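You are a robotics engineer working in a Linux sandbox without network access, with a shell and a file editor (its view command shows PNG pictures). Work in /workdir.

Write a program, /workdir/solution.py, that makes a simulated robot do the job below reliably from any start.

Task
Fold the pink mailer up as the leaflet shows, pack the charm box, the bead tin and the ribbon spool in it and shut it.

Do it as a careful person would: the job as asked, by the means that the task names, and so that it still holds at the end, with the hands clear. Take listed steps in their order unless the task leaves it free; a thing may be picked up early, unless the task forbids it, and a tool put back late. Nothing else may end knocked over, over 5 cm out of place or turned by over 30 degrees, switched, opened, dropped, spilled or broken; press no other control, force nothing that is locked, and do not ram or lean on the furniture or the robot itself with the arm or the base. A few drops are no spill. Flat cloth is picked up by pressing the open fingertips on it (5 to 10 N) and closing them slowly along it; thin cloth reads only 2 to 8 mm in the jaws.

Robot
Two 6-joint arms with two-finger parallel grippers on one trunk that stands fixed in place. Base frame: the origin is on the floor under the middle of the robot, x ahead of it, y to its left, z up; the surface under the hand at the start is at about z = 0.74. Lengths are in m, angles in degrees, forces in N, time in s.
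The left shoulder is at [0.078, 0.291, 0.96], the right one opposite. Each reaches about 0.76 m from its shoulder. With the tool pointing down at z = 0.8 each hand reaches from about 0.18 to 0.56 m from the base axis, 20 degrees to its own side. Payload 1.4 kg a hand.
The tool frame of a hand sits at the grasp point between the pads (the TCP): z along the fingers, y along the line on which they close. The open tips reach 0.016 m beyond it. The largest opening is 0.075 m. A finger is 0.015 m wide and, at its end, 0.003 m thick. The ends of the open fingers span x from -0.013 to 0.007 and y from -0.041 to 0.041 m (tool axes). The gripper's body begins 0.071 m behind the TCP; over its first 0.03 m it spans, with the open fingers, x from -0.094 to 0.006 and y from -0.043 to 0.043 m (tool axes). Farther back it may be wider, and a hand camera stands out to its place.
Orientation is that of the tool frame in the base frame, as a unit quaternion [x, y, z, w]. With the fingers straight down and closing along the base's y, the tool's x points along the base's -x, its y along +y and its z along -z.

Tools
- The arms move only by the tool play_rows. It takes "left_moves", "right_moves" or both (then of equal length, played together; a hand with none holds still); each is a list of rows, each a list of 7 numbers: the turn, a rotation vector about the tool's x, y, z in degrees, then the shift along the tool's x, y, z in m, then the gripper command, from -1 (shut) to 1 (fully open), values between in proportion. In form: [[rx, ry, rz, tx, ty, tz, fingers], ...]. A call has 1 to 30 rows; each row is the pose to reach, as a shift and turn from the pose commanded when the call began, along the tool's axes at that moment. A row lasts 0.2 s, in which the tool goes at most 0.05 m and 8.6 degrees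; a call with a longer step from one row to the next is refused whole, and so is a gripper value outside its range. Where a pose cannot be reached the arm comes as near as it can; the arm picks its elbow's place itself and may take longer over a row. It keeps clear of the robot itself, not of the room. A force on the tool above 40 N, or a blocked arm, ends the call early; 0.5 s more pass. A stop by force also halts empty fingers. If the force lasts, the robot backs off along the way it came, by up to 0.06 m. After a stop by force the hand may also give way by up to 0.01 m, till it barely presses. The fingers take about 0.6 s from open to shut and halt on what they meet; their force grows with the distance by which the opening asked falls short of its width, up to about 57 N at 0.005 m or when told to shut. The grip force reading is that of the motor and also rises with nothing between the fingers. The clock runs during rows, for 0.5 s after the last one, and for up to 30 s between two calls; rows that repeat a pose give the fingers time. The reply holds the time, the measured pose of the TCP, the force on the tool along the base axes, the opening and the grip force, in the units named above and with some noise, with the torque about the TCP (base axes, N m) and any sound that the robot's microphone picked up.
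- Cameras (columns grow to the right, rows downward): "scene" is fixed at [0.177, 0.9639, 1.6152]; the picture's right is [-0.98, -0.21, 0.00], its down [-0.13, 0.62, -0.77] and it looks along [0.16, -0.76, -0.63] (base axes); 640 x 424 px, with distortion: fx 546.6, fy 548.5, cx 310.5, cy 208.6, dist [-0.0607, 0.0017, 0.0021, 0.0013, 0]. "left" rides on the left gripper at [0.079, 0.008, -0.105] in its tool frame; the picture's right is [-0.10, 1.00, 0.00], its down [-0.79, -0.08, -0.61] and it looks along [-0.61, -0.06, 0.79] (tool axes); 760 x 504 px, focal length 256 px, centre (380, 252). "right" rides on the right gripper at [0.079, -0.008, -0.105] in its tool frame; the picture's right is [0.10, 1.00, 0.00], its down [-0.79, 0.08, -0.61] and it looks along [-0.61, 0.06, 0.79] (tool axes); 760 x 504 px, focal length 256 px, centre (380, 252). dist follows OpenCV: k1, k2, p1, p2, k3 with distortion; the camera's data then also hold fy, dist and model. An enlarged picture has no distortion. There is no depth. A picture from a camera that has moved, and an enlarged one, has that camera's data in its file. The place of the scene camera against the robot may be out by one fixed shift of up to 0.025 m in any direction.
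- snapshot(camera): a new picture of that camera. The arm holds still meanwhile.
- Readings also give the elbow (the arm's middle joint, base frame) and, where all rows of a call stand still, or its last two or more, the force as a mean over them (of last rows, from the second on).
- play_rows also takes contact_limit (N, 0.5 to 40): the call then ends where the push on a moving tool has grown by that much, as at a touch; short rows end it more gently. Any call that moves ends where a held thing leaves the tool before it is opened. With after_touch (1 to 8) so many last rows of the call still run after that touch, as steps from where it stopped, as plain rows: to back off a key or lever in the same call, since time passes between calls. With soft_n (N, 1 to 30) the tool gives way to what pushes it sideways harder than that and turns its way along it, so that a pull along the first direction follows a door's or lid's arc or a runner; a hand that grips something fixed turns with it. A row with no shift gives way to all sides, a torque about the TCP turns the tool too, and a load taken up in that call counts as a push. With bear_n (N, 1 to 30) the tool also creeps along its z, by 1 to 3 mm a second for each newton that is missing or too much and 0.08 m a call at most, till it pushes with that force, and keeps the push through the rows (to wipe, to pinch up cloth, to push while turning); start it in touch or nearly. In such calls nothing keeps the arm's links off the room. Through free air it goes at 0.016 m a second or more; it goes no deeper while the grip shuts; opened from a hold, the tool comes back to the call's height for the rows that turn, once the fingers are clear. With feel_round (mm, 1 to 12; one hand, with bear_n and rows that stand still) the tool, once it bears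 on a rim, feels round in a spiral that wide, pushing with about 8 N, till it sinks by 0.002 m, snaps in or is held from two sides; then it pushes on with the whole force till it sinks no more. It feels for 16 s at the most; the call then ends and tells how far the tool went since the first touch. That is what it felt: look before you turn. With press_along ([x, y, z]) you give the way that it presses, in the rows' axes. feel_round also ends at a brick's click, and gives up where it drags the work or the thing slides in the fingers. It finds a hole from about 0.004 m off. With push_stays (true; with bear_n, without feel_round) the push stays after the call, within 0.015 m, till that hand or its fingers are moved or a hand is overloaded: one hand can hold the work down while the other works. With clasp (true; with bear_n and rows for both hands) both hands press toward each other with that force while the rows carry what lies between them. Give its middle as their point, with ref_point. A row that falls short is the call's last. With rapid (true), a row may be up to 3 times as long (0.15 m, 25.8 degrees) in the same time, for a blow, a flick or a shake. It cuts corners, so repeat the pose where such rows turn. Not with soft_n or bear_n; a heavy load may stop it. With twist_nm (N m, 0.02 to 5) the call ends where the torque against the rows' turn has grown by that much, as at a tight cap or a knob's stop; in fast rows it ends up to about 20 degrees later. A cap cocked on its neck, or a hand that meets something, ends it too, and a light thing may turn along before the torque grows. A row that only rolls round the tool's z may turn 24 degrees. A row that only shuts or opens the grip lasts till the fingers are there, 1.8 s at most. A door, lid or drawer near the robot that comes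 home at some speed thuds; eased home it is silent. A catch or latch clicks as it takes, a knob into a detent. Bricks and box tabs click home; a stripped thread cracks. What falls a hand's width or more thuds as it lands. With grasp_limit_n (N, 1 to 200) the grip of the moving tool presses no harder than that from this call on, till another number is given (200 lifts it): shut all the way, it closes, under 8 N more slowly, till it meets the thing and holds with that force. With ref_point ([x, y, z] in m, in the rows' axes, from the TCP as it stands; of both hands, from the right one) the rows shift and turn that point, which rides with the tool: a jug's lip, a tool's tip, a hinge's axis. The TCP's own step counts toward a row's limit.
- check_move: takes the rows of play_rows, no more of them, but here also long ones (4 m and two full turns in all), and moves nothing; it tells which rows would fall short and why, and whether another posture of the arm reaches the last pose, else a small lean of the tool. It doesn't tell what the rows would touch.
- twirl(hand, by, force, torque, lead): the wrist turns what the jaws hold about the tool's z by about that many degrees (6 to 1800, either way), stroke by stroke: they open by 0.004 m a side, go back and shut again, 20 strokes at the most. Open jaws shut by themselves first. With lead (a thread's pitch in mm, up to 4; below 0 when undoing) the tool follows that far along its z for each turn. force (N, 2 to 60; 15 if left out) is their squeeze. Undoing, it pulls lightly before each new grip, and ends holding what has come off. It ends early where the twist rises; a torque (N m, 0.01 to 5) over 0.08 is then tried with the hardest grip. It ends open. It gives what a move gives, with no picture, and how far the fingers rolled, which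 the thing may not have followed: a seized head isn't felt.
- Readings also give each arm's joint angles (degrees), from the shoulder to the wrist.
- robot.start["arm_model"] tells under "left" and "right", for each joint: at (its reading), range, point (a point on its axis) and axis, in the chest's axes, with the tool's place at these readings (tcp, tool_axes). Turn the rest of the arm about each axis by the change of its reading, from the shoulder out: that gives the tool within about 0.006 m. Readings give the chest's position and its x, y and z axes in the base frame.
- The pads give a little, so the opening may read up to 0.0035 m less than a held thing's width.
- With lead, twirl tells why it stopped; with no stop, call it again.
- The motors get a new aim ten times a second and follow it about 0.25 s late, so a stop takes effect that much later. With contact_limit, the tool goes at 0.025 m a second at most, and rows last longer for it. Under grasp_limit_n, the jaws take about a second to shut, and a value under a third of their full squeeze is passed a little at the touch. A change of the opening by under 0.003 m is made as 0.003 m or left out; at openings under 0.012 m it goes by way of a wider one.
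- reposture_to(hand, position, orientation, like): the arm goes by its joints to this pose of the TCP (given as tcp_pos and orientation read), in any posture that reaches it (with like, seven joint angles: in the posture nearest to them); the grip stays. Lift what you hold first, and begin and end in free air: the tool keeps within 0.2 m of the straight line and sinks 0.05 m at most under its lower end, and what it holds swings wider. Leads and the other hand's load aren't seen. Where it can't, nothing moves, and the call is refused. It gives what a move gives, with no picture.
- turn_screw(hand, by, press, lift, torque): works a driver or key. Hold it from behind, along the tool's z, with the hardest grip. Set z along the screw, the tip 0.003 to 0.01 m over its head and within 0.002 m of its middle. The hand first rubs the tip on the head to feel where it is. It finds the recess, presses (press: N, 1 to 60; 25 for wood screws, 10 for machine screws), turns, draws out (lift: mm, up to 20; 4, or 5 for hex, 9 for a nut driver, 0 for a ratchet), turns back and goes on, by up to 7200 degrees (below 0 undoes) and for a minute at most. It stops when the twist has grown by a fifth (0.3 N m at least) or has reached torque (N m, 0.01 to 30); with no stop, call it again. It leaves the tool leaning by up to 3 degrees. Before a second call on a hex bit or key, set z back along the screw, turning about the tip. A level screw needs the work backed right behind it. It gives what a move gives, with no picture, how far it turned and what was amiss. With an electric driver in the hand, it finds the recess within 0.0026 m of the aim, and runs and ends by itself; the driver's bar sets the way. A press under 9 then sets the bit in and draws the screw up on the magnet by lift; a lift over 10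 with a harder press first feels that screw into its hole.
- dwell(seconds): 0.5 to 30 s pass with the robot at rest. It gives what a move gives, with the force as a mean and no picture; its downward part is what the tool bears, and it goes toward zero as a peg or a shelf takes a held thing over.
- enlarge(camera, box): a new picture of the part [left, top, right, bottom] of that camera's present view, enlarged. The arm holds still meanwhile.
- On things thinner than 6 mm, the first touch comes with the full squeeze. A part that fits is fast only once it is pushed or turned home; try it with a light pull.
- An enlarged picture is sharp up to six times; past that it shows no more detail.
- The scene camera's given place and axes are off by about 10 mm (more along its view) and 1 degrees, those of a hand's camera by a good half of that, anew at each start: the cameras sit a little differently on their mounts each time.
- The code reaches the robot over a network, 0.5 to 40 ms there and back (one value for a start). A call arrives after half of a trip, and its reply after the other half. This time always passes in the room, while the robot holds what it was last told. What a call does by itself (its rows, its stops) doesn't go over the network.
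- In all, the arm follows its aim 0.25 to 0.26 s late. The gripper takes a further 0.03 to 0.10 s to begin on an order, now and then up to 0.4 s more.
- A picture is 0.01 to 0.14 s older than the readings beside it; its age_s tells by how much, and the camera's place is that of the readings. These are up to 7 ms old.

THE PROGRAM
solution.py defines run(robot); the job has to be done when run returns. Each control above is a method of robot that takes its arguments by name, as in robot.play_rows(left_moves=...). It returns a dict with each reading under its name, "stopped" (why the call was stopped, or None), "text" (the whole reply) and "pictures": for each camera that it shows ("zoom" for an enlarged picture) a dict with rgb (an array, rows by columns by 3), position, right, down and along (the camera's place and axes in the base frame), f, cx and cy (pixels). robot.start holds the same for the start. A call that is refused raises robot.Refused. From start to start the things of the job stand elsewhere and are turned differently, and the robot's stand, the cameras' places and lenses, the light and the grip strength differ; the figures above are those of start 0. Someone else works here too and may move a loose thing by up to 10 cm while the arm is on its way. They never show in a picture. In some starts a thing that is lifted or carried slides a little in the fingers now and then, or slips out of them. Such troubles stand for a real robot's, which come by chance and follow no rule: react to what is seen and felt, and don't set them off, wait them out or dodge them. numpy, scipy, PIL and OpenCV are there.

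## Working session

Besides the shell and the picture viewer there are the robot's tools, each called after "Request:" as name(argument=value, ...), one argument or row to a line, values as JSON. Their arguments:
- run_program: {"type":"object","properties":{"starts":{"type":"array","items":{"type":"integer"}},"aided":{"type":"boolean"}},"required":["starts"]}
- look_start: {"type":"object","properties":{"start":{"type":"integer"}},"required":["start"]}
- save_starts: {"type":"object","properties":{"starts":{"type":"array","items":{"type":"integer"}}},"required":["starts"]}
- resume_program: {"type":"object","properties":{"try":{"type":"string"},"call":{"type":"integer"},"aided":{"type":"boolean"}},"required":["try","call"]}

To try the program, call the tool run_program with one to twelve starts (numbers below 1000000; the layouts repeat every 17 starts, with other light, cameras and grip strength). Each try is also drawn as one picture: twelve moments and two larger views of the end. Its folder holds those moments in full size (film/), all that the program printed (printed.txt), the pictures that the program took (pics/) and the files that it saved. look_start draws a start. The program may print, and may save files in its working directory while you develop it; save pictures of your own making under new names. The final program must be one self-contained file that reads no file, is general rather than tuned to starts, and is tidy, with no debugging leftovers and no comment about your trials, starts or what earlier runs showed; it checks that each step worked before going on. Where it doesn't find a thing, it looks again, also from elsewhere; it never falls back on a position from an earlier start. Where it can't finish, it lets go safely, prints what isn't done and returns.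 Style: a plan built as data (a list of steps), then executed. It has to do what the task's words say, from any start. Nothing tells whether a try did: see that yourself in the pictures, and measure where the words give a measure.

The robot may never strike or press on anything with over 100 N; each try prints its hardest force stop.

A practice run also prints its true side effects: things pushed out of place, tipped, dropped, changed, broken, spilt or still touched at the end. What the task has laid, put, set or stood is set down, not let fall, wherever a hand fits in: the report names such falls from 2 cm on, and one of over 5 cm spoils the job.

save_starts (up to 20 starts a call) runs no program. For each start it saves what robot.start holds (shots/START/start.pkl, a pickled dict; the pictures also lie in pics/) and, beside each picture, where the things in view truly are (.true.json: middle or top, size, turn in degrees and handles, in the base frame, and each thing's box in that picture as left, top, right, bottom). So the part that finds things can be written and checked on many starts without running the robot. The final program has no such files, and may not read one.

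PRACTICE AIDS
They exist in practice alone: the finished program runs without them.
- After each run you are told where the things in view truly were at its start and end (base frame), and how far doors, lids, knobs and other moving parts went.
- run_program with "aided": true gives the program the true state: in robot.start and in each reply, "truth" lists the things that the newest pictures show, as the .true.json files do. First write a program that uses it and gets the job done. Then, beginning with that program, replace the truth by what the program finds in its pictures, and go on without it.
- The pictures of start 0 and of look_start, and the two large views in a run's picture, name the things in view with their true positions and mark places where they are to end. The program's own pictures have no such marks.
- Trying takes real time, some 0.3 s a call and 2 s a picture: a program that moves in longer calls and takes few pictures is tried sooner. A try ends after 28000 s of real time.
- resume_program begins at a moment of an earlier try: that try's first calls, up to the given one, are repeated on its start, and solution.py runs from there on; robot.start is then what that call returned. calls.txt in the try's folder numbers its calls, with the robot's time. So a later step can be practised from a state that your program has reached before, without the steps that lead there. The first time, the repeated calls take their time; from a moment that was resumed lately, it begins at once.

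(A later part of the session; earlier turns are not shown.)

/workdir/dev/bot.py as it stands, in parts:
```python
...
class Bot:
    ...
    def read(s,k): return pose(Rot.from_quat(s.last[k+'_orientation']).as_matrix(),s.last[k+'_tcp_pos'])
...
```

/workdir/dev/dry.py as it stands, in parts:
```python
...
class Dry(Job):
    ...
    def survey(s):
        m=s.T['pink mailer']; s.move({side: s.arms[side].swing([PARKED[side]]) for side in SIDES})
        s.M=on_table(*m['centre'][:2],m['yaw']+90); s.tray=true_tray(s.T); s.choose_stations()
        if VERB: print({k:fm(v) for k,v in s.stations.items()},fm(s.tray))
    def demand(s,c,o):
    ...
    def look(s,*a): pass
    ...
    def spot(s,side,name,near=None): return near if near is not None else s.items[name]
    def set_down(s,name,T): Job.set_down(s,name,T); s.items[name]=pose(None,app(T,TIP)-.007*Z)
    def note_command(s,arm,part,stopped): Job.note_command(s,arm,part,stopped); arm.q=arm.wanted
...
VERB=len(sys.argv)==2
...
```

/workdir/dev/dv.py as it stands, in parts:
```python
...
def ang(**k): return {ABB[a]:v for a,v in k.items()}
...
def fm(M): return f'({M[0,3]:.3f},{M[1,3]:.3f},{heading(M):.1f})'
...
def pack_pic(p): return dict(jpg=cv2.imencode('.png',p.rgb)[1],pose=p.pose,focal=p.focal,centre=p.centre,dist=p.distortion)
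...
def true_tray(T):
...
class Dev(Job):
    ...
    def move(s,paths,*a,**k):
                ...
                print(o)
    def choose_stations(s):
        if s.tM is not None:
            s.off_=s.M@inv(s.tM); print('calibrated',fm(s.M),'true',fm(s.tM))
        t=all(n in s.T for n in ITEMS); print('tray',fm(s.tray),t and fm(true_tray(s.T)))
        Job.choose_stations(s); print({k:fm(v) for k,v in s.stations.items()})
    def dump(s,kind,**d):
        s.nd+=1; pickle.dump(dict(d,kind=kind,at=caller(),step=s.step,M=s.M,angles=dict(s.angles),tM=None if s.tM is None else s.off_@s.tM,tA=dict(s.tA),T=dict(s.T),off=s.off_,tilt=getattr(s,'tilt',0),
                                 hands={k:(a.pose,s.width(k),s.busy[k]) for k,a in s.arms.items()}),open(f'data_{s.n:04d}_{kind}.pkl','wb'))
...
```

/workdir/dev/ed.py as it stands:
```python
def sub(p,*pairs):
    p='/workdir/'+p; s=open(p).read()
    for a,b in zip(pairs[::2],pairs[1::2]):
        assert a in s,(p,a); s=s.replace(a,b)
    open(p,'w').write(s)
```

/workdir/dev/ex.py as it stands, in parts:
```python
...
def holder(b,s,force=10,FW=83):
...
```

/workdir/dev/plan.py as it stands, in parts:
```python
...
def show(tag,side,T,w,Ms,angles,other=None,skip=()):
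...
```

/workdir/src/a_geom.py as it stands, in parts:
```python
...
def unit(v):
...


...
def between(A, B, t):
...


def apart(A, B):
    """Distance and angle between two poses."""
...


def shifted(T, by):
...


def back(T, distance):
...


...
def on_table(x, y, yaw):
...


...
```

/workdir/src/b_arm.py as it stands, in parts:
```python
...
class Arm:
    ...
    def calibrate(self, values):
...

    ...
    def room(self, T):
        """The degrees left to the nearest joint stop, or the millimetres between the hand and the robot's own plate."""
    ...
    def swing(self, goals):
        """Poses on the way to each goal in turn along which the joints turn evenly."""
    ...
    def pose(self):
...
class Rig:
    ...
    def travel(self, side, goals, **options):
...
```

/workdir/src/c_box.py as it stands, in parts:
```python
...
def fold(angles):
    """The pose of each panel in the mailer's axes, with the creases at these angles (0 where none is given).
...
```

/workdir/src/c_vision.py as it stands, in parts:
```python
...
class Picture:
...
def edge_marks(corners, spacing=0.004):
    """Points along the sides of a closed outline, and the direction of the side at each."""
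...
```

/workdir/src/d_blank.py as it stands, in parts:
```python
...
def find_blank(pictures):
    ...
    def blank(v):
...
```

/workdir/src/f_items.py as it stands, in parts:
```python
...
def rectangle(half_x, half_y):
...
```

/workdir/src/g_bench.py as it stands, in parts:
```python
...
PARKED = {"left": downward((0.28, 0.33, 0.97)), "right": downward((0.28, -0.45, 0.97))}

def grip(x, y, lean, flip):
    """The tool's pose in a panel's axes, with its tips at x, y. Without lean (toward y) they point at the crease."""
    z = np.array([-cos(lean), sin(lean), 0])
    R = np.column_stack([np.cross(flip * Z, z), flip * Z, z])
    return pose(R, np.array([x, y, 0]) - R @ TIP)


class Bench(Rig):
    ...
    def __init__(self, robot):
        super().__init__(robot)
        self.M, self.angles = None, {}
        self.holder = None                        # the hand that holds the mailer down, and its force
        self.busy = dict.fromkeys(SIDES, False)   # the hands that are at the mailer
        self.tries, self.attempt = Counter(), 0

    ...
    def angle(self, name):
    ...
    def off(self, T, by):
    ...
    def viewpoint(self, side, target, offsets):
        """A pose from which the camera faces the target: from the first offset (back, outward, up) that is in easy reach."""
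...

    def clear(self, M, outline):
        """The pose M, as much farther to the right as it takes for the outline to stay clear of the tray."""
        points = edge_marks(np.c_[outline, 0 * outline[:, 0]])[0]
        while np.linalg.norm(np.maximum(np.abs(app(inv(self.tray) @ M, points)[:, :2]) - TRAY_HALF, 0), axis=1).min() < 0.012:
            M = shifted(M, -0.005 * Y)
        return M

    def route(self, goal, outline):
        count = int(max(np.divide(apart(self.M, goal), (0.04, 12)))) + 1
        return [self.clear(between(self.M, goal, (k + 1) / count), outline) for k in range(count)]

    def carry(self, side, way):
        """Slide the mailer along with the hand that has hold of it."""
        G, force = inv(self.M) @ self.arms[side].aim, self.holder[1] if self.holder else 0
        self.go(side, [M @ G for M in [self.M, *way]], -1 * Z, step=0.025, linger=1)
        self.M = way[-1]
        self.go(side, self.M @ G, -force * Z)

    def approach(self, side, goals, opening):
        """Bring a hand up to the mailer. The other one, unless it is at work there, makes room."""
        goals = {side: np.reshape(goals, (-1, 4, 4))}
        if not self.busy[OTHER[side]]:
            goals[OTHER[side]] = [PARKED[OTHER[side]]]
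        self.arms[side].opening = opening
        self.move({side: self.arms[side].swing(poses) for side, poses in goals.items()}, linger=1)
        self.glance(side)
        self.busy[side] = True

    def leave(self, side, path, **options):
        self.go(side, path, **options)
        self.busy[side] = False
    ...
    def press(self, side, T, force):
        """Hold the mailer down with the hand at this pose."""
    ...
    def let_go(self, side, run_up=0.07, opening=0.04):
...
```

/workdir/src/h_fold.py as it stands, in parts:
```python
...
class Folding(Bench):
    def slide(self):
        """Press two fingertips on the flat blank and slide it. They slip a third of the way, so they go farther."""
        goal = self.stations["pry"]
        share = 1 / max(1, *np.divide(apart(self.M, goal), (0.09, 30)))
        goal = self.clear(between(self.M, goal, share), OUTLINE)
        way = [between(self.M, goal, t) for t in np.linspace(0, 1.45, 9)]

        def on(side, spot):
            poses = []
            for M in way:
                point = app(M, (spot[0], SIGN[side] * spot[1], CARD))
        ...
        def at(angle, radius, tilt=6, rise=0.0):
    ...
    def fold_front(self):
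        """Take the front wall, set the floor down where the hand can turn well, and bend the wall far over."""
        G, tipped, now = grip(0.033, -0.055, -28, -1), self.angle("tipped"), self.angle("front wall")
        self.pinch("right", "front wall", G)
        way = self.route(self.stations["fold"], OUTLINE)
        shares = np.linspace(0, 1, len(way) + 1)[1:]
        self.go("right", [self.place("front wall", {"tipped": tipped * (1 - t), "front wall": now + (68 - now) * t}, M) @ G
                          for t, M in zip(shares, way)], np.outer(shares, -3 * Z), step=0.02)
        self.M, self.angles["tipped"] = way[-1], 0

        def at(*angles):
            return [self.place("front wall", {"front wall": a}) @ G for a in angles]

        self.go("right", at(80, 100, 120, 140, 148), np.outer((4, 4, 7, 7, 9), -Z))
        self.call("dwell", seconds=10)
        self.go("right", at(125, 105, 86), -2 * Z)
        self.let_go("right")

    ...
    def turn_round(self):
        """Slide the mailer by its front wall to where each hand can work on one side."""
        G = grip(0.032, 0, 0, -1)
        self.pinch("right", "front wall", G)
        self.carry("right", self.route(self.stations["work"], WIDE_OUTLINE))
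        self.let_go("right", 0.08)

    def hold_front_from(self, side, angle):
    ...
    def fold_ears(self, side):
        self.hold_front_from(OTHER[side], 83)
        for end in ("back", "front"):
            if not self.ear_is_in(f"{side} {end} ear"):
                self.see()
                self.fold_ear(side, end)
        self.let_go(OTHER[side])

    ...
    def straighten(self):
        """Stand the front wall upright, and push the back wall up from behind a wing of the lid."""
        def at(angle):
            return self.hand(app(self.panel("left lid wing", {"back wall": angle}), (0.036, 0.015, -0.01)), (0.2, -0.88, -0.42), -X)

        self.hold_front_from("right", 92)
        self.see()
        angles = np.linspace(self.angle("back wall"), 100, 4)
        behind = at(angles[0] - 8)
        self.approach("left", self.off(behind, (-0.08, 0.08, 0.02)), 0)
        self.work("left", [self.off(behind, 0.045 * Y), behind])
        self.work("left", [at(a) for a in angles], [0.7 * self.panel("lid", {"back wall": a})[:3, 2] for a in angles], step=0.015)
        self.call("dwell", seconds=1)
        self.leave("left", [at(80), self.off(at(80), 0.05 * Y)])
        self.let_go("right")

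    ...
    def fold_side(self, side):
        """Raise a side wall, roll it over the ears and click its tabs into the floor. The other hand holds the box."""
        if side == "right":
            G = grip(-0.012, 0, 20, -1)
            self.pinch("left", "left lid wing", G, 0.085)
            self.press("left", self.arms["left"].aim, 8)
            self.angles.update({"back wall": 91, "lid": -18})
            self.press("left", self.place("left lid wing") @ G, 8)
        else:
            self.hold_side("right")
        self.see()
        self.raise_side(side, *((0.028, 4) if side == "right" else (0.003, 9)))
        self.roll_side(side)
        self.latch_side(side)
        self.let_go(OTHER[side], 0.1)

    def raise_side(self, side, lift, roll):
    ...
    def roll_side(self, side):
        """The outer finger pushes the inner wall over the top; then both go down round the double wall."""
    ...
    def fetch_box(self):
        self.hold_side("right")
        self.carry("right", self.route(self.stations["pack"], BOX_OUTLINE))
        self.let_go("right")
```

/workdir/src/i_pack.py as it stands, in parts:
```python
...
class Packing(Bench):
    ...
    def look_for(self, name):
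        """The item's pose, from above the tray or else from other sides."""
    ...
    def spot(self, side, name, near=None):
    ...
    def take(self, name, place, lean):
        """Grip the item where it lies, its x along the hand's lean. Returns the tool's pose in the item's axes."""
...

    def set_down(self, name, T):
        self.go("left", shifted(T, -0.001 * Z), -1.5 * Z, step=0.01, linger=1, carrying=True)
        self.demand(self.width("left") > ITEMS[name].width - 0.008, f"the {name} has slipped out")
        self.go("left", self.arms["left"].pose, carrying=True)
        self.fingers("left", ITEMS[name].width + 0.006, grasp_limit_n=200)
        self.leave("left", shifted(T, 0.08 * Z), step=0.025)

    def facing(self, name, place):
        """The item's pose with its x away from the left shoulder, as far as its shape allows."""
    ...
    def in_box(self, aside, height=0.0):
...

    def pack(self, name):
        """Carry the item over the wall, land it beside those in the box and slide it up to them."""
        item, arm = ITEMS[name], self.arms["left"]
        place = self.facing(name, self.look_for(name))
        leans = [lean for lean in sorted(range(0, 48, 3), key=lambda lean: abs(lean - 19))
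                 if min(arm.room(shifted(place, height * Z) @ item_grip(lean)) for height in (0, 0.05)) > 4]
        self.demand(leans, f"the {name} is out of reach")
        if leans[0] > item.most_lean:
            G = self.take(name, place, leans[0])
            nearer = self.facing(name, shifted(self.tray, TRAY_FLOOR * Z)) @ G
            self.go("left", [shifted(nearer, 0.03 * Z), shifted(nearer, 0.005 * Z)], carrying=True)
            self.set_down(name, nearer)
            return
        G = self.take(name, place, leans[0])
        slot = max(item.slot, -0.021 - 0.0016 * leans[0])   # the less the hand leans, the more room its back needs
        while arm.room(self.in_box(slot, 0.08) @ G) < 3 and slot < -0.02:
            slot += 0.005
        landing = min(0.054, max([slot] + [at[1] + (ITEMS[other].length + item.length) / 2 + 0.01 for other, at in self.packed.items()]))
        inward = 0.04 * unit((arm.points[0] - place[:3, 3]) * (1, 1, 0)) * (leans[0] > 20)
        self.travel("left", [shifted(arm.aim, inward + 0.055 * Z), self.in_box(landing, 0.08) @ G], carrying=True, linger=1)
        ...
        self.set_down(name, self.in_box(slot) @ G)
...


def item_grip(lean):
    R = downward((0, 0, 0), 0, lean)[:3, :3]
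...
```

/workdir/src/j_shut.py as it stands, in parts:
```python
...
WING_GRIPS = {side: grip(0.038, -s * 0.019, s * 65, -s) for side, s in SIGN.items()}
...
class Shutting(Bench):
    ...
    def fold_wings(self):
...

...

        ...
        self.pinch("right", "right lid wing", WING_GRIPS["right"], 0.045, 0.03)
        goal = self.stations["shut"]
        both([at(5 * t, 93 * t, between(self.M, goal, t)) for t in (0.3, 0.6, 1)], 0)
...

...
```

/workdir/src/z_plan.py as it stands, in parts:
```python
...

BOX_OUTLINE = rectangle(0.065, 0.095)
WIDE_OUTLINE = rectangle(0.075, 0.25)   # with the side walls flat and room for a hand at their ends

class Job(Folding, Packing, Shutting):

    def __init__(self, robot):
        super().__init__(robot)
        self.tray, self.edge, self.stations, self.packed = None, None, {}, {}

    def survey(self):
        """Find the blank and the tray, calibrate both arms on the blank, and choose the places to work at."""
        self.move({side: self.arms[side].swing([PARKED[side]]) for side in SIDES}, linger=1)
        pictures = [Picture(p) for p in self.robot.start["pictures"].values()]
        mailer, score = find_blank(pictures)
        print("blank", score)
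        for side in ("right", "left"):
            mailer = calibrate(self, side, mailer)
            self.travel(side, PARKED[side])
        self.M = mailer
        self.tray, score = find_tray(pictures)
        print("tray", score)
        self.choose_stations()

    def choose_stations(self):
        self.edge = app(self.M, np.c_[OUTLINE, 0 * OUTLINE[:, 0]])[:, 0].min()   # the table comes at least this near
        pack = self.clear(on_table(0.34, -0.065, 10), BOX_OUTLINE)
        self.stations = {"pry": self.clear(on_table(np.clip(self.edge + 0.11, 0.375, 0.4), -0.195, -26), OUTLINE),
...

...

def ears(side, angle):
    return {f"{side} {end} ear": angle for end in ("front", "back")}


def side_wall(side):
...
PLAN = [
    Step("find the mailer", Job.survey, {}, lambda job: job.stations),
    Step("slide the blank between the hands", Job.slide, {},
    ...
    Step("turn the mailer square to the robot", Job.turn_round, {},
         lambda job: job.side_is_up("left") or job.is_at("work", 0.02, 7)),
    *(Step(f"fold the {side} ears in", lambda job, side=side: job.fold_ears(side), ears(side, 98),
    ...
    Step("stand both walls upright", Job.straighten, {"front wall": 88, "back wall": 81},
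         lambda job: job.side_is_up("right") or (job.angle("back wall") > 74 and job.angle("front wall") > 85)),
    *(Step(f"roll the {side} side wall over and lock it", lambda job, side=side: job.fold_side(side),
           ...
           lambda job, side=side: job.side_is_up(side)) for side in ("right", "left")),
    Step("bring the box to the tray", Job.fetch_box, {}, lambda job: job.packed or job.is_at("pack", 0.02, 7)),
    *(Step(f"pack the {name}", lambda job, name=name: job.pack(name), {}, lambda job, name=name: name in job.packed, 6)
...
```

```bash
cd /workdir && python3 - <<'EOF'
import sys; sys.path.insert(0,'dev')
from ed import sub
s=open('src/g_bench.py').read()
a=s.index("    def clear(self, M, outline):"); b=s.index("    def approach(self")
s=s[:a]+'''    def clear(self, M, outline):
        """The pose M, as much farther to the right as it takes for the outline to stay clear of the tray."""
        points = edge_marks(np.c_[outline, 0 * outline[:, 0]])[0]
        while np.linalg.norm(np.maximum(np.abs(app(inv(self.tray) @ M, points)[:, :2]) - TRAY_HALF, 0), axis=1).min() < 0.012:
            M = shifted(M, -0.005 * Y)
        return M

    def station(self, name):
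        x, y, yaw, outline = STATIONS[name]
        return self.clear(on_table(max(x, self.edge + 0.1 * (name == "pry")), y, yaw), outline)

    def is_at(self, name, distance=0.02, angle=6):
        return max(np.divide(apart(self.M, self.station(name)), (distance, angle))) < 1

    def route(self, name):
        goal = self.station(name)
        count = int(max(np.divide(apart(self.M, goal), (0.04, 12)))) + 1
        return [self.clear(between(self.M, goal, (k + 1) / count), STATIONS[name][3]) for k in range(count)]

    def carry(self, station):
        """Slide the mailer to a station with the hands that are at it."""
        if self.is_at(station, 0.006, 2):
            return
        way, held = self.route(station), {side: inv(self.M) @ self.arms[side].aim for side in SIDES if self.busy[side]}
        self.move({side: [M @ G for M in [self.M, *way]] for side, G in held.items()}, dict.fromkeys(held, -1 * Z), step=0.025, linger=1)
        self.M = way[-1]
        if self.holder:
            self.press(self.holder[0], self.arms[self.holder[0]].aim, self.holder[1])

'''+s[b:]
open('src/g_bench.py','w').write(s)
sub('src/g_bench.py','''

def grip(x, y, lean, flip):''','''
# Where on the table the arms do each step best: x, y, heading, and what of the mailer lies flat meanwhile.
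CROSS, BOX = rectangle(0.06, 0.222), rectangle(0.065, 0.095)
STATIONS = {"pry": (0.375, -0.195, -26, OUTLINE),
            "fold": (0.375, -0.12, -65, OUTLINE[OUTLINE[:, 0] > -0.06]),
            "right ears": (0.365, -0.195, -11, CROSS),
            "left ears": (0.36, -0.195, -3, CROSS),
            "right side": (0.362, -0.195, 4, CROSS),
            "left side": (0.368, -0.185, -2, BOX),
            "pack": (0.34, -0.065, 10, BOX),
            "shut": (0.47, -0.1, -10, BOX)}


def grip(x, y, lean, flip):''','''        self.tries, self.attempt''','''        self.tray, self.edge = None, None         # the tray's pose, and an x at which there is table for certain
        self.tries, self.attempt''')
sub('src/h_fold.py','self.stations["pry"]','self.station("pry")','self.route(self.stations["fold"], OUTLINE)','self.route("fold")',
'self.carry("right", self.route(self.stations["work"], WIDE_OUTLINE))','self.carry("right ears")',
'''        self.hold_front_from(OTHER[side], 83)
''','''        self.hold_front_from(OTHER[side], 83)
        self.carry(side + " ears")
''','''        self.leave("left", [at(80), self.off(at(80), 0.05 * Y)])
''','''        self.leave("left", [at(80), self.off(at(80), 0.05 * Y), self.off(at(80), (-0.03, 0.08, 0.04))])
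        self.carry("right side")
''','''        self.roll_side(side)
''','''        if side == "left":
            self.carry("left side")
        self.roll_side(side)
''','self.carry("right", self.route(self.stations["pack"], BOX_OUTLINE))','self.carry("pack")',
'''        self.let_go(OTHER[side], 0.1)
''','''        self.let_go(OTHER[side], 0.1)
''')
sub('src/j_shut.py','self.carry("right", self.route(self.stations["pack"], BOX_OUTLINE))','self.carry("pack")','self.stations["shut"]','self.station("shut")')
s=open('src/z_plan.py').read()
a=s.index("BOX_OUTLINE = "); b=s.index("def ears(side")
s=s[:a]+'''class Job(Folding, Packing, Shutting):

    def __init__(self, robot):
        super().__init__(robot)
        self.packed = {}

    def survey(self):
        """Find the blank and the tray, and calibrate both arms on the blank."""
        self.move({side: self.arms[side].swing([PARKED[side]]) for side in SIDES}, linger=1)
        pictures = [Picture(p) for p in self.robot.start["pictures"].values()]
        mailer, score = find_blank(pictures)
        for side in ("right", "left"):
            mailer = calibrate(self, side, mailer)
            self.travel(side, PARKED[side])
        self.M, self.edge = mailer, app(mailer, np.c_[OUTLINE, 0 * OUTLINE[:, 0]])[:, 0].min()
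        self.find_tray()

    def find_tray(self):
        self.travel("left", self.viewpoint("left", np.array([0.42, 0.14, TABLE]), [(0.14, 0.1, 0.38), (0.1, 0.1, 0.33)]), linger=1)
        self.tray, score = find_tray([self.look("left")])


'''+s[b:]
open('src/z_plan.py','w').write(s)
sub('src/z_plan.py','lambda job: job.stations','lambda job: job.tray is not None','job.is_at("work", 0.02, 7)','job.is_at("right ears", 0.06, 22)',
 '(job.angle("back wall") > 74 and job.angle("front wall") > 85))','(job.angle("back wall") > 74 and job.angle("front wall") > 85 and job.is_at("right side")))','job.is_at("pack", 0.02, 7)','job.is_at("pack")')
sub('dev/dry.py','''s.choose_stations()
        if VERB: print({k:fm(v) for k,v in s.stations.items()},fm(s.tray))''','''s.edge=app(s.M,np.c_[OUTLINE,0*OUTLINE[:,0]])[:,0].min()
        if VERB: print({k:fm(s.station(k)) for k in STATIONS},fm(s.tray))''')
s=open('dev/dv.py').read()
a=s.index("    def choose_stations(s):"); b=s.index("    def dump(s")
s=s[:a]+'''    def find_tray(s):
        if s.tM is not None:
            s.off_=s.M@inv(s.tM); print('calibrated',fm(s.M),'true',fm(s.tM))
        Job.find_tray(s); s.dump('tray',pictures=[pack_pic(s.look('left'))])
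        t=all(n in s.T for n in ITEMS); print('tray',fm(s.tray),t and fm(true_tray(s.T)))
        if t and 'item' in s.truthful: s.tray=s.off_@true_tray(s.T)
        print(' '.join(k+fm(s.station(k)) for k in STATIONS))
'''+s[b:]
open('dev/dv.py','w').write(s)
EOF
export OMP_NUM_THREADS=1; time python3 dev/dry.py 2>&1 | tail -70
```

```text
0 TROUBLE fold the lid's wings in the right hand cannot reach [0.398 -0.242 0.839] [41, 175]
1 TROUBLE fold the lid's wings in the right hand cannot reach [0.398 -0.242 0.839] [41, 175]
2 TROUBLE fold the lid's wings in the right hand cannot reach [0.398 -0.242 0.839] [41, 175]
3 TROUBLE fold the lid's wings in the right hand cannot reach [0.398 -0.242 0.839] [41, 175]
4 TROUBLE fold the lid's wings in the right hand cannot reach [0.398 -0.277 0.839] [41, 175]
5 TROUBLE fold the lid's wings in the right hand cannot reach [0.398 -0.242 0.839] [41, 175]
6 TROUBLE fold the lid's wings in the right hand cannot reach [0.398 -0.242 0.839] [41, 175]
7 TROUBLE fold the lid's wings in the right hand cannot reach [0.398 -0.242 0.839] [41, 175]
8 TROUBLE fold the lid's wings in the right hand cannot reach [0.398 -0.242 0.839] [41, 175]
9 TROUBLE fold the lid's wings in the right hand cannot reach [0.398 -0.242 0.839] [41, 175]
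10 TROUBLE fold the lid's wings in the right hand cannot reach [0.398 -0.242 0.839] [41, 175]
11 TROUBLE fold the lid's wings in the right hand cannot reach [0.398 -0.242 0.839] [41, 175]
12 TROUBLE fold the lid's wings in the right hand cannot reach [0.398 -0.242 0.839] [41, 175]
13 TROUBLE fold the lid's wings in the right hand cannot reach [0.398 -0.242 0.839] [41, 175]
14 TROUBLE fold the lid's wings in the right hand cannot reach [0.398 -0.242 0.839] [41, 175]
15 TROUBLE fold the lid's wings in the right hand cannot reach [0.398 -0.242 0.839] [41, 175]
16 TROUBLE fold the lid's wings in the right hand cannot reach [0.398 -0.242 0.839] [41, 175]
fold_ear:178 plater all -11..-11
take:33 platel 0:1 2:5 6:2 7:1 9:4 10:3 13:2 14:4 16:2
pack:75 rooml 0:-1 4:-2 6:-5 9:-5 13:-5 14:-5 16:-5
set_down:45 rooml 0:-1 6:-5 9:-5 13:-5 14:-5 16:-5
take:26 l-LLW 1:-1 3:6 5:-1 9:1 14:3 15:-1 16:2
tip_up:92 platel 3:5
work_through:77 rooml 4:-1 5:-3 14:2
hold_front:118 rooml 4:-6
straighten:200 roomr 4:2
take:26 rooml 4:-5 5:-9
take:33 rooml 4:-1 5:-4
take:37 rooml 4:-1 5:-3
work_through:77 l-TF 4:-1
fold_wings:38 roomr 4:0
slide:40 rooml 5:2
pack:76 rooml 6:1 9:1 13:1 14:1 16:1
slide:45 plater 7:6 9:5
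take:26 l-TF 9:5 16:8
real	1m31.092s
user	2m51.272s
sys	0m0.228s
```

```bash
cd /workdir && python3 - <<'EOF'
import sys; sys.path.insert(0,'dev')
from ed import sub
s=open('src/i_pack.py').read()
a=s.index("    def pack(self, name):"); b=s.index("def item_grip")
s=s[:a]+'''    def above(self, aside, lean):
        """The hand's pose with an item high enough to pass over the walls, leant as much more as it takes to reach."""
        poses = [self.in_box(aside, 0.075 + 0.0004 * (more - lean)) @ item_grip(more) for more in range(lean, lean + 25, 3)]
        return next((T for T in poses if self.arms["left"].room(T) > 6), poses[-1])

    def pack(self, name):
        """Carry the item over the wall, land it beside those in the box and slide it up to them."""
        item, arm = ITEMS[name], self.arms["left"]

        def slot(lean):
            return max(item.slot, -0.021 - 0.0016 * lean)   # the less the hand leans, the more room its back needs

        place = self.facing(name, self.look_for(name))
        leans = [lean for lean in sorted(range(0, 48, 3), key=lambda lean: abs(lean - 19))
                 if min(arm.room(shifted(place, height * Z) @ item_grip(lean)) for height in (0, 0.05)) > 5]
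        self.demand(leans, f"the {name} is out of reach")
        lean = next((lean for lean in leans if arm.room(self.in_box(slot(lean), 0.025) @ item_grip(lean)) > 4), leans[0])
        G = self.take(name, place, lean)
        if lean > item.most_lean:
            nearer = self.facing(name, shifted(self.tray, TRAY_FLOOR * Z)) @ G
            self.go("left", [shifted(nearer, 0.03 * Z), shifted(nearer, 0.005 * Z)], carrying=True)
            self.set_down(name, nearer, shifted(nearer, 0.05 * Z))
            return
        beside = [at[1] + (ITEMS[other].length + item.length) / 2 + 0.01 for other, at in self.packed.items()]
        landing = min(0.054, max([slot(lean), *beside]))
        inward = 0.04 * unit((arm.points[0] - place[:3, 3]) * (1, 1, 0)) * (lean > 20)
        self.travel("left", [shifted(arm.aim, inward + 0.055 * Z), self.above(landing, lean)], carrying=True, linger=1)
        self.go("left", self.in_box(landing, 0.025) @ G, step=0.02, carrying=True)
        self.go("left", [self.in_box(landing, 0.004) @ G, self.in_box(slot(lean), 0.004) @ G], step=0.01, carrying=True)
        self.set_down(name, self.in_box(slot(lean)) @ G, [self.in_box(slot(lean), 0.025) @ G, self.above(slot(lean), lean)])
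        seen = self.spot("left", name, self.in_box(slot(lean)))
        if seen is not None:
            self.packed[name] = app(inv(self.M), seen[:3, 3])


'''+s[b:]
open('src/i_pack.py','w').write(s)
sub('src/i_pack.py','def set_down(self, name, T):','def set_down(self, name, T, way_out):','self.leave("left", shifted(T, 0.08 * Z), step=0.025)','self.leave("left", way_out, step=0.025)')
sub('dev/dry.py','def set_down(s,name,T): Job.set_down(s,name,T)','def set_down(s,name,T,w): Job.set_down(s,name,T,w)')
sub('src/g_bench.py','''            "pack": (0.34, -0.065, 10, BOX),
''','''            "pack": (0.335, -0.045, -4, rectangle(0.1, 0.125)),
            "wings": (0.34, -0.08, 10, BOX),
''','max(x, self.edge + 0.1 * (name == "pry"))','max(x, self.edge + (0.1 if name == "pry" else 0.055))')
sub('src/j_shut.py','self.carry("pack")','self.carry("wings")')
EOF
cat > /tmp/t.py <<'EOF'
import sys; sys.path.insert(0,'/workdir/dev')
from dry import *
A={**ang(FW=89,BW=90,LID=52,LLW=90,RLW=90),**side_wall('left'),**side_wall('right')}; A2={**A,'lid':32}
Ms=[on_table(.47,-.1,-10),on_table(.47,-.135,-10)]
for s in SIDES:
    T=fold(A)[s+' lid wing']@WING_GRIPS[s]; g=SIGN[s]
    for tag,U in (('b30',back(T,.03)),('b30p',back(T,.03)@pose(rot(Y,10))),('o3',shifted(back(T,.03)@pose(rot(Y,12)),(.005,g*.03,.005))),('o7',shifted(back(T,.03)@pose(rot(Y,25)),(.01,g*.07,.015))),('o12',shifted(back(T,.03)@pose(rot(Y,40)),(.02,g*.11,.06)))):
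        plan.show(tag,s,U,.02,Ms,A2)
B=ang(FW=85,BW=44)
for lean in(-15,0,15,25):
    plan.show(f'hold{lean}','left',back(fold(B)['front wall']@grip(.032,-.06,lean,-1),.05),.04,[on_table(.375,-.12,-65),on_table(.375,-.17,-65)],B)
EOF
export OMP_NUM_THREADS=1; python3 /tmp/t.py; sed -n 176,180p src/h_fold.py;  python3 dev/dry.py 4 2>&1 | tail -70
```

```text
b30      z[0.97 -0 -0.22] x[-0.22 0 -0.97] room [24 30] q [41 125 -58 45 -13] table:14@158
b30p     z[0.92 -0 -0.39] x[-0.39 0 -0.92] room [37 35] q [36 121 -36 40 -21] 
o3       z[0.91 -0 -0.42] x[-0.42 0 -0.91] room [42 39] q [32 124 -35 36 -20] 
o7       z[0.79 -0 -0.62] x[-0.62 0 -0.79] room [50 50] q [26 119 -12 25 -22] 
o12      z[0.6 0 -0.8] x[-0.8 0 -0.6] room [63 61] q [24 101 20 14 -20] 
b30      z[0.97 0 -0.22] x[-0.22 -0 -0.97] room [8 -1] q [32 165 -89 -43 12] table:14@158
b30p     z[0.92 0 -0.39] x[-0.39 -0 -0.92] room [19 14] q [16 161 -58 -37 19] 
o3       z[0.91 0 -0.42] x[-0.42 -0 -0.91] room [16 12] q [11 163 -55 -30 16] 
o7       z[0.79 0 -0.62] x[-0.62 -0 -0.79] room [22 19] q [-2 156 -24 -16 13] 
o12      z[0.6 -0 -0.8] x[-0.8 -0 -0.6] room [40 40] q [-5 135 13 -5 7] 
hold-15  z[0.08 0.26 -0.96] x[0.02 -0.97 -0.26] room [37 23] q [54 58 60 13 -74] 
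hold0    z[0.09 0 -1] x[0 -1 0] room [26 6] q [63 41 72 -2 -68] 
hold15   z[0.08 -0.26 -0.96] x[-0.02 -0.97 0.26] room [2 -30] q [79 14 90 -16 -61] 
hold25   z[0.08 -0.42 -0.9] x[-0.04 -0.91 0.42] room [-30 -30] q [82 14 94 -24 -56] 
        angles = (-10, 20, 40, 60, 80, 100, 120, 140, 155, 165 if end == "front" else 170)
        self.approach(side, self.off(at(-33), (0.05 if end == "front" else -0.06, s * 0.07, 0.06)), 0)
        self.work(side, [self.off(at(-33), (0, s * 0.04, 0.005)), at(-33)])
        self.work(side, [at(a) for a in angles], [(1.3 if a < 150 else 2) * self.panel(name, {name: a})[:3, 2] for a in angles],
                  step=0.015)
{'pry': '(0.381,-0.250,-26.0)', 'fold': '(0.375,-0.165,-65.0)', 'right ears': '(0.365,-0.250,-11.0)', 'left ears': '(0.360,-0.250,-3.0)', 'right side': '(0.362,-0.255,4.0)', 'left side': '(0.368,-0.185,-2.0)', 'pack': '(0.336,-0.150,-4.0)', 'wings': '(0.340,-0.085,10.0)', 'shut': '(0.470,-0.135,-10.0)'} (0.548,0.051,-176.8)
work_through:77 rooml:-1@0r7/19
work_through:77 rooml:-1@0r9/13
work_through:77 rooml:-1@0r17/19
hold_front:118 rooml:-6@0r20/24
fold_ear:178 plater:-11@132r2/5
straighten:200 roomr:2@0r2/3
fetch_box:285 plater:4@158r2/4
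fetch_box:285 plater:-6@158r0/2
fetch_box:286 plater:6@158r0/1
take:26 l-LLW:-1@89r5/7
pack:82 rooml:-6@0r24/26
pack:83 rooml:-9@0r2/3
pack:84 rooml:-6@0r0/4
set_down:41 rooml:-3@0r0/2
set_down:43 rooml:-3@0r0/1
set_down:45 rooml:-9@0r1/5
work_through:77 rooml:1@0r0/13
pack:82 rooml:-2@0r1/15
take:26 rooml:-5@0r8/10
take:33 rooml:-1@0r0/5
take:37 rooml:-1@0r1/2
pack:82 rooml:-2@0r1/15
hold_side:213 plater:4@158r2/5
hold_side:215 plater:-8@158r1/3
fold_wings:25 plater:2@158r0/6
fold_wings:38 roomr:-0@0r0/1
TROUBLE fold the lid's wings in the right hand cannot reach [0.398 -0.277 0.839] [41, 175]
579 1998 {'pack the rib': 2}
```

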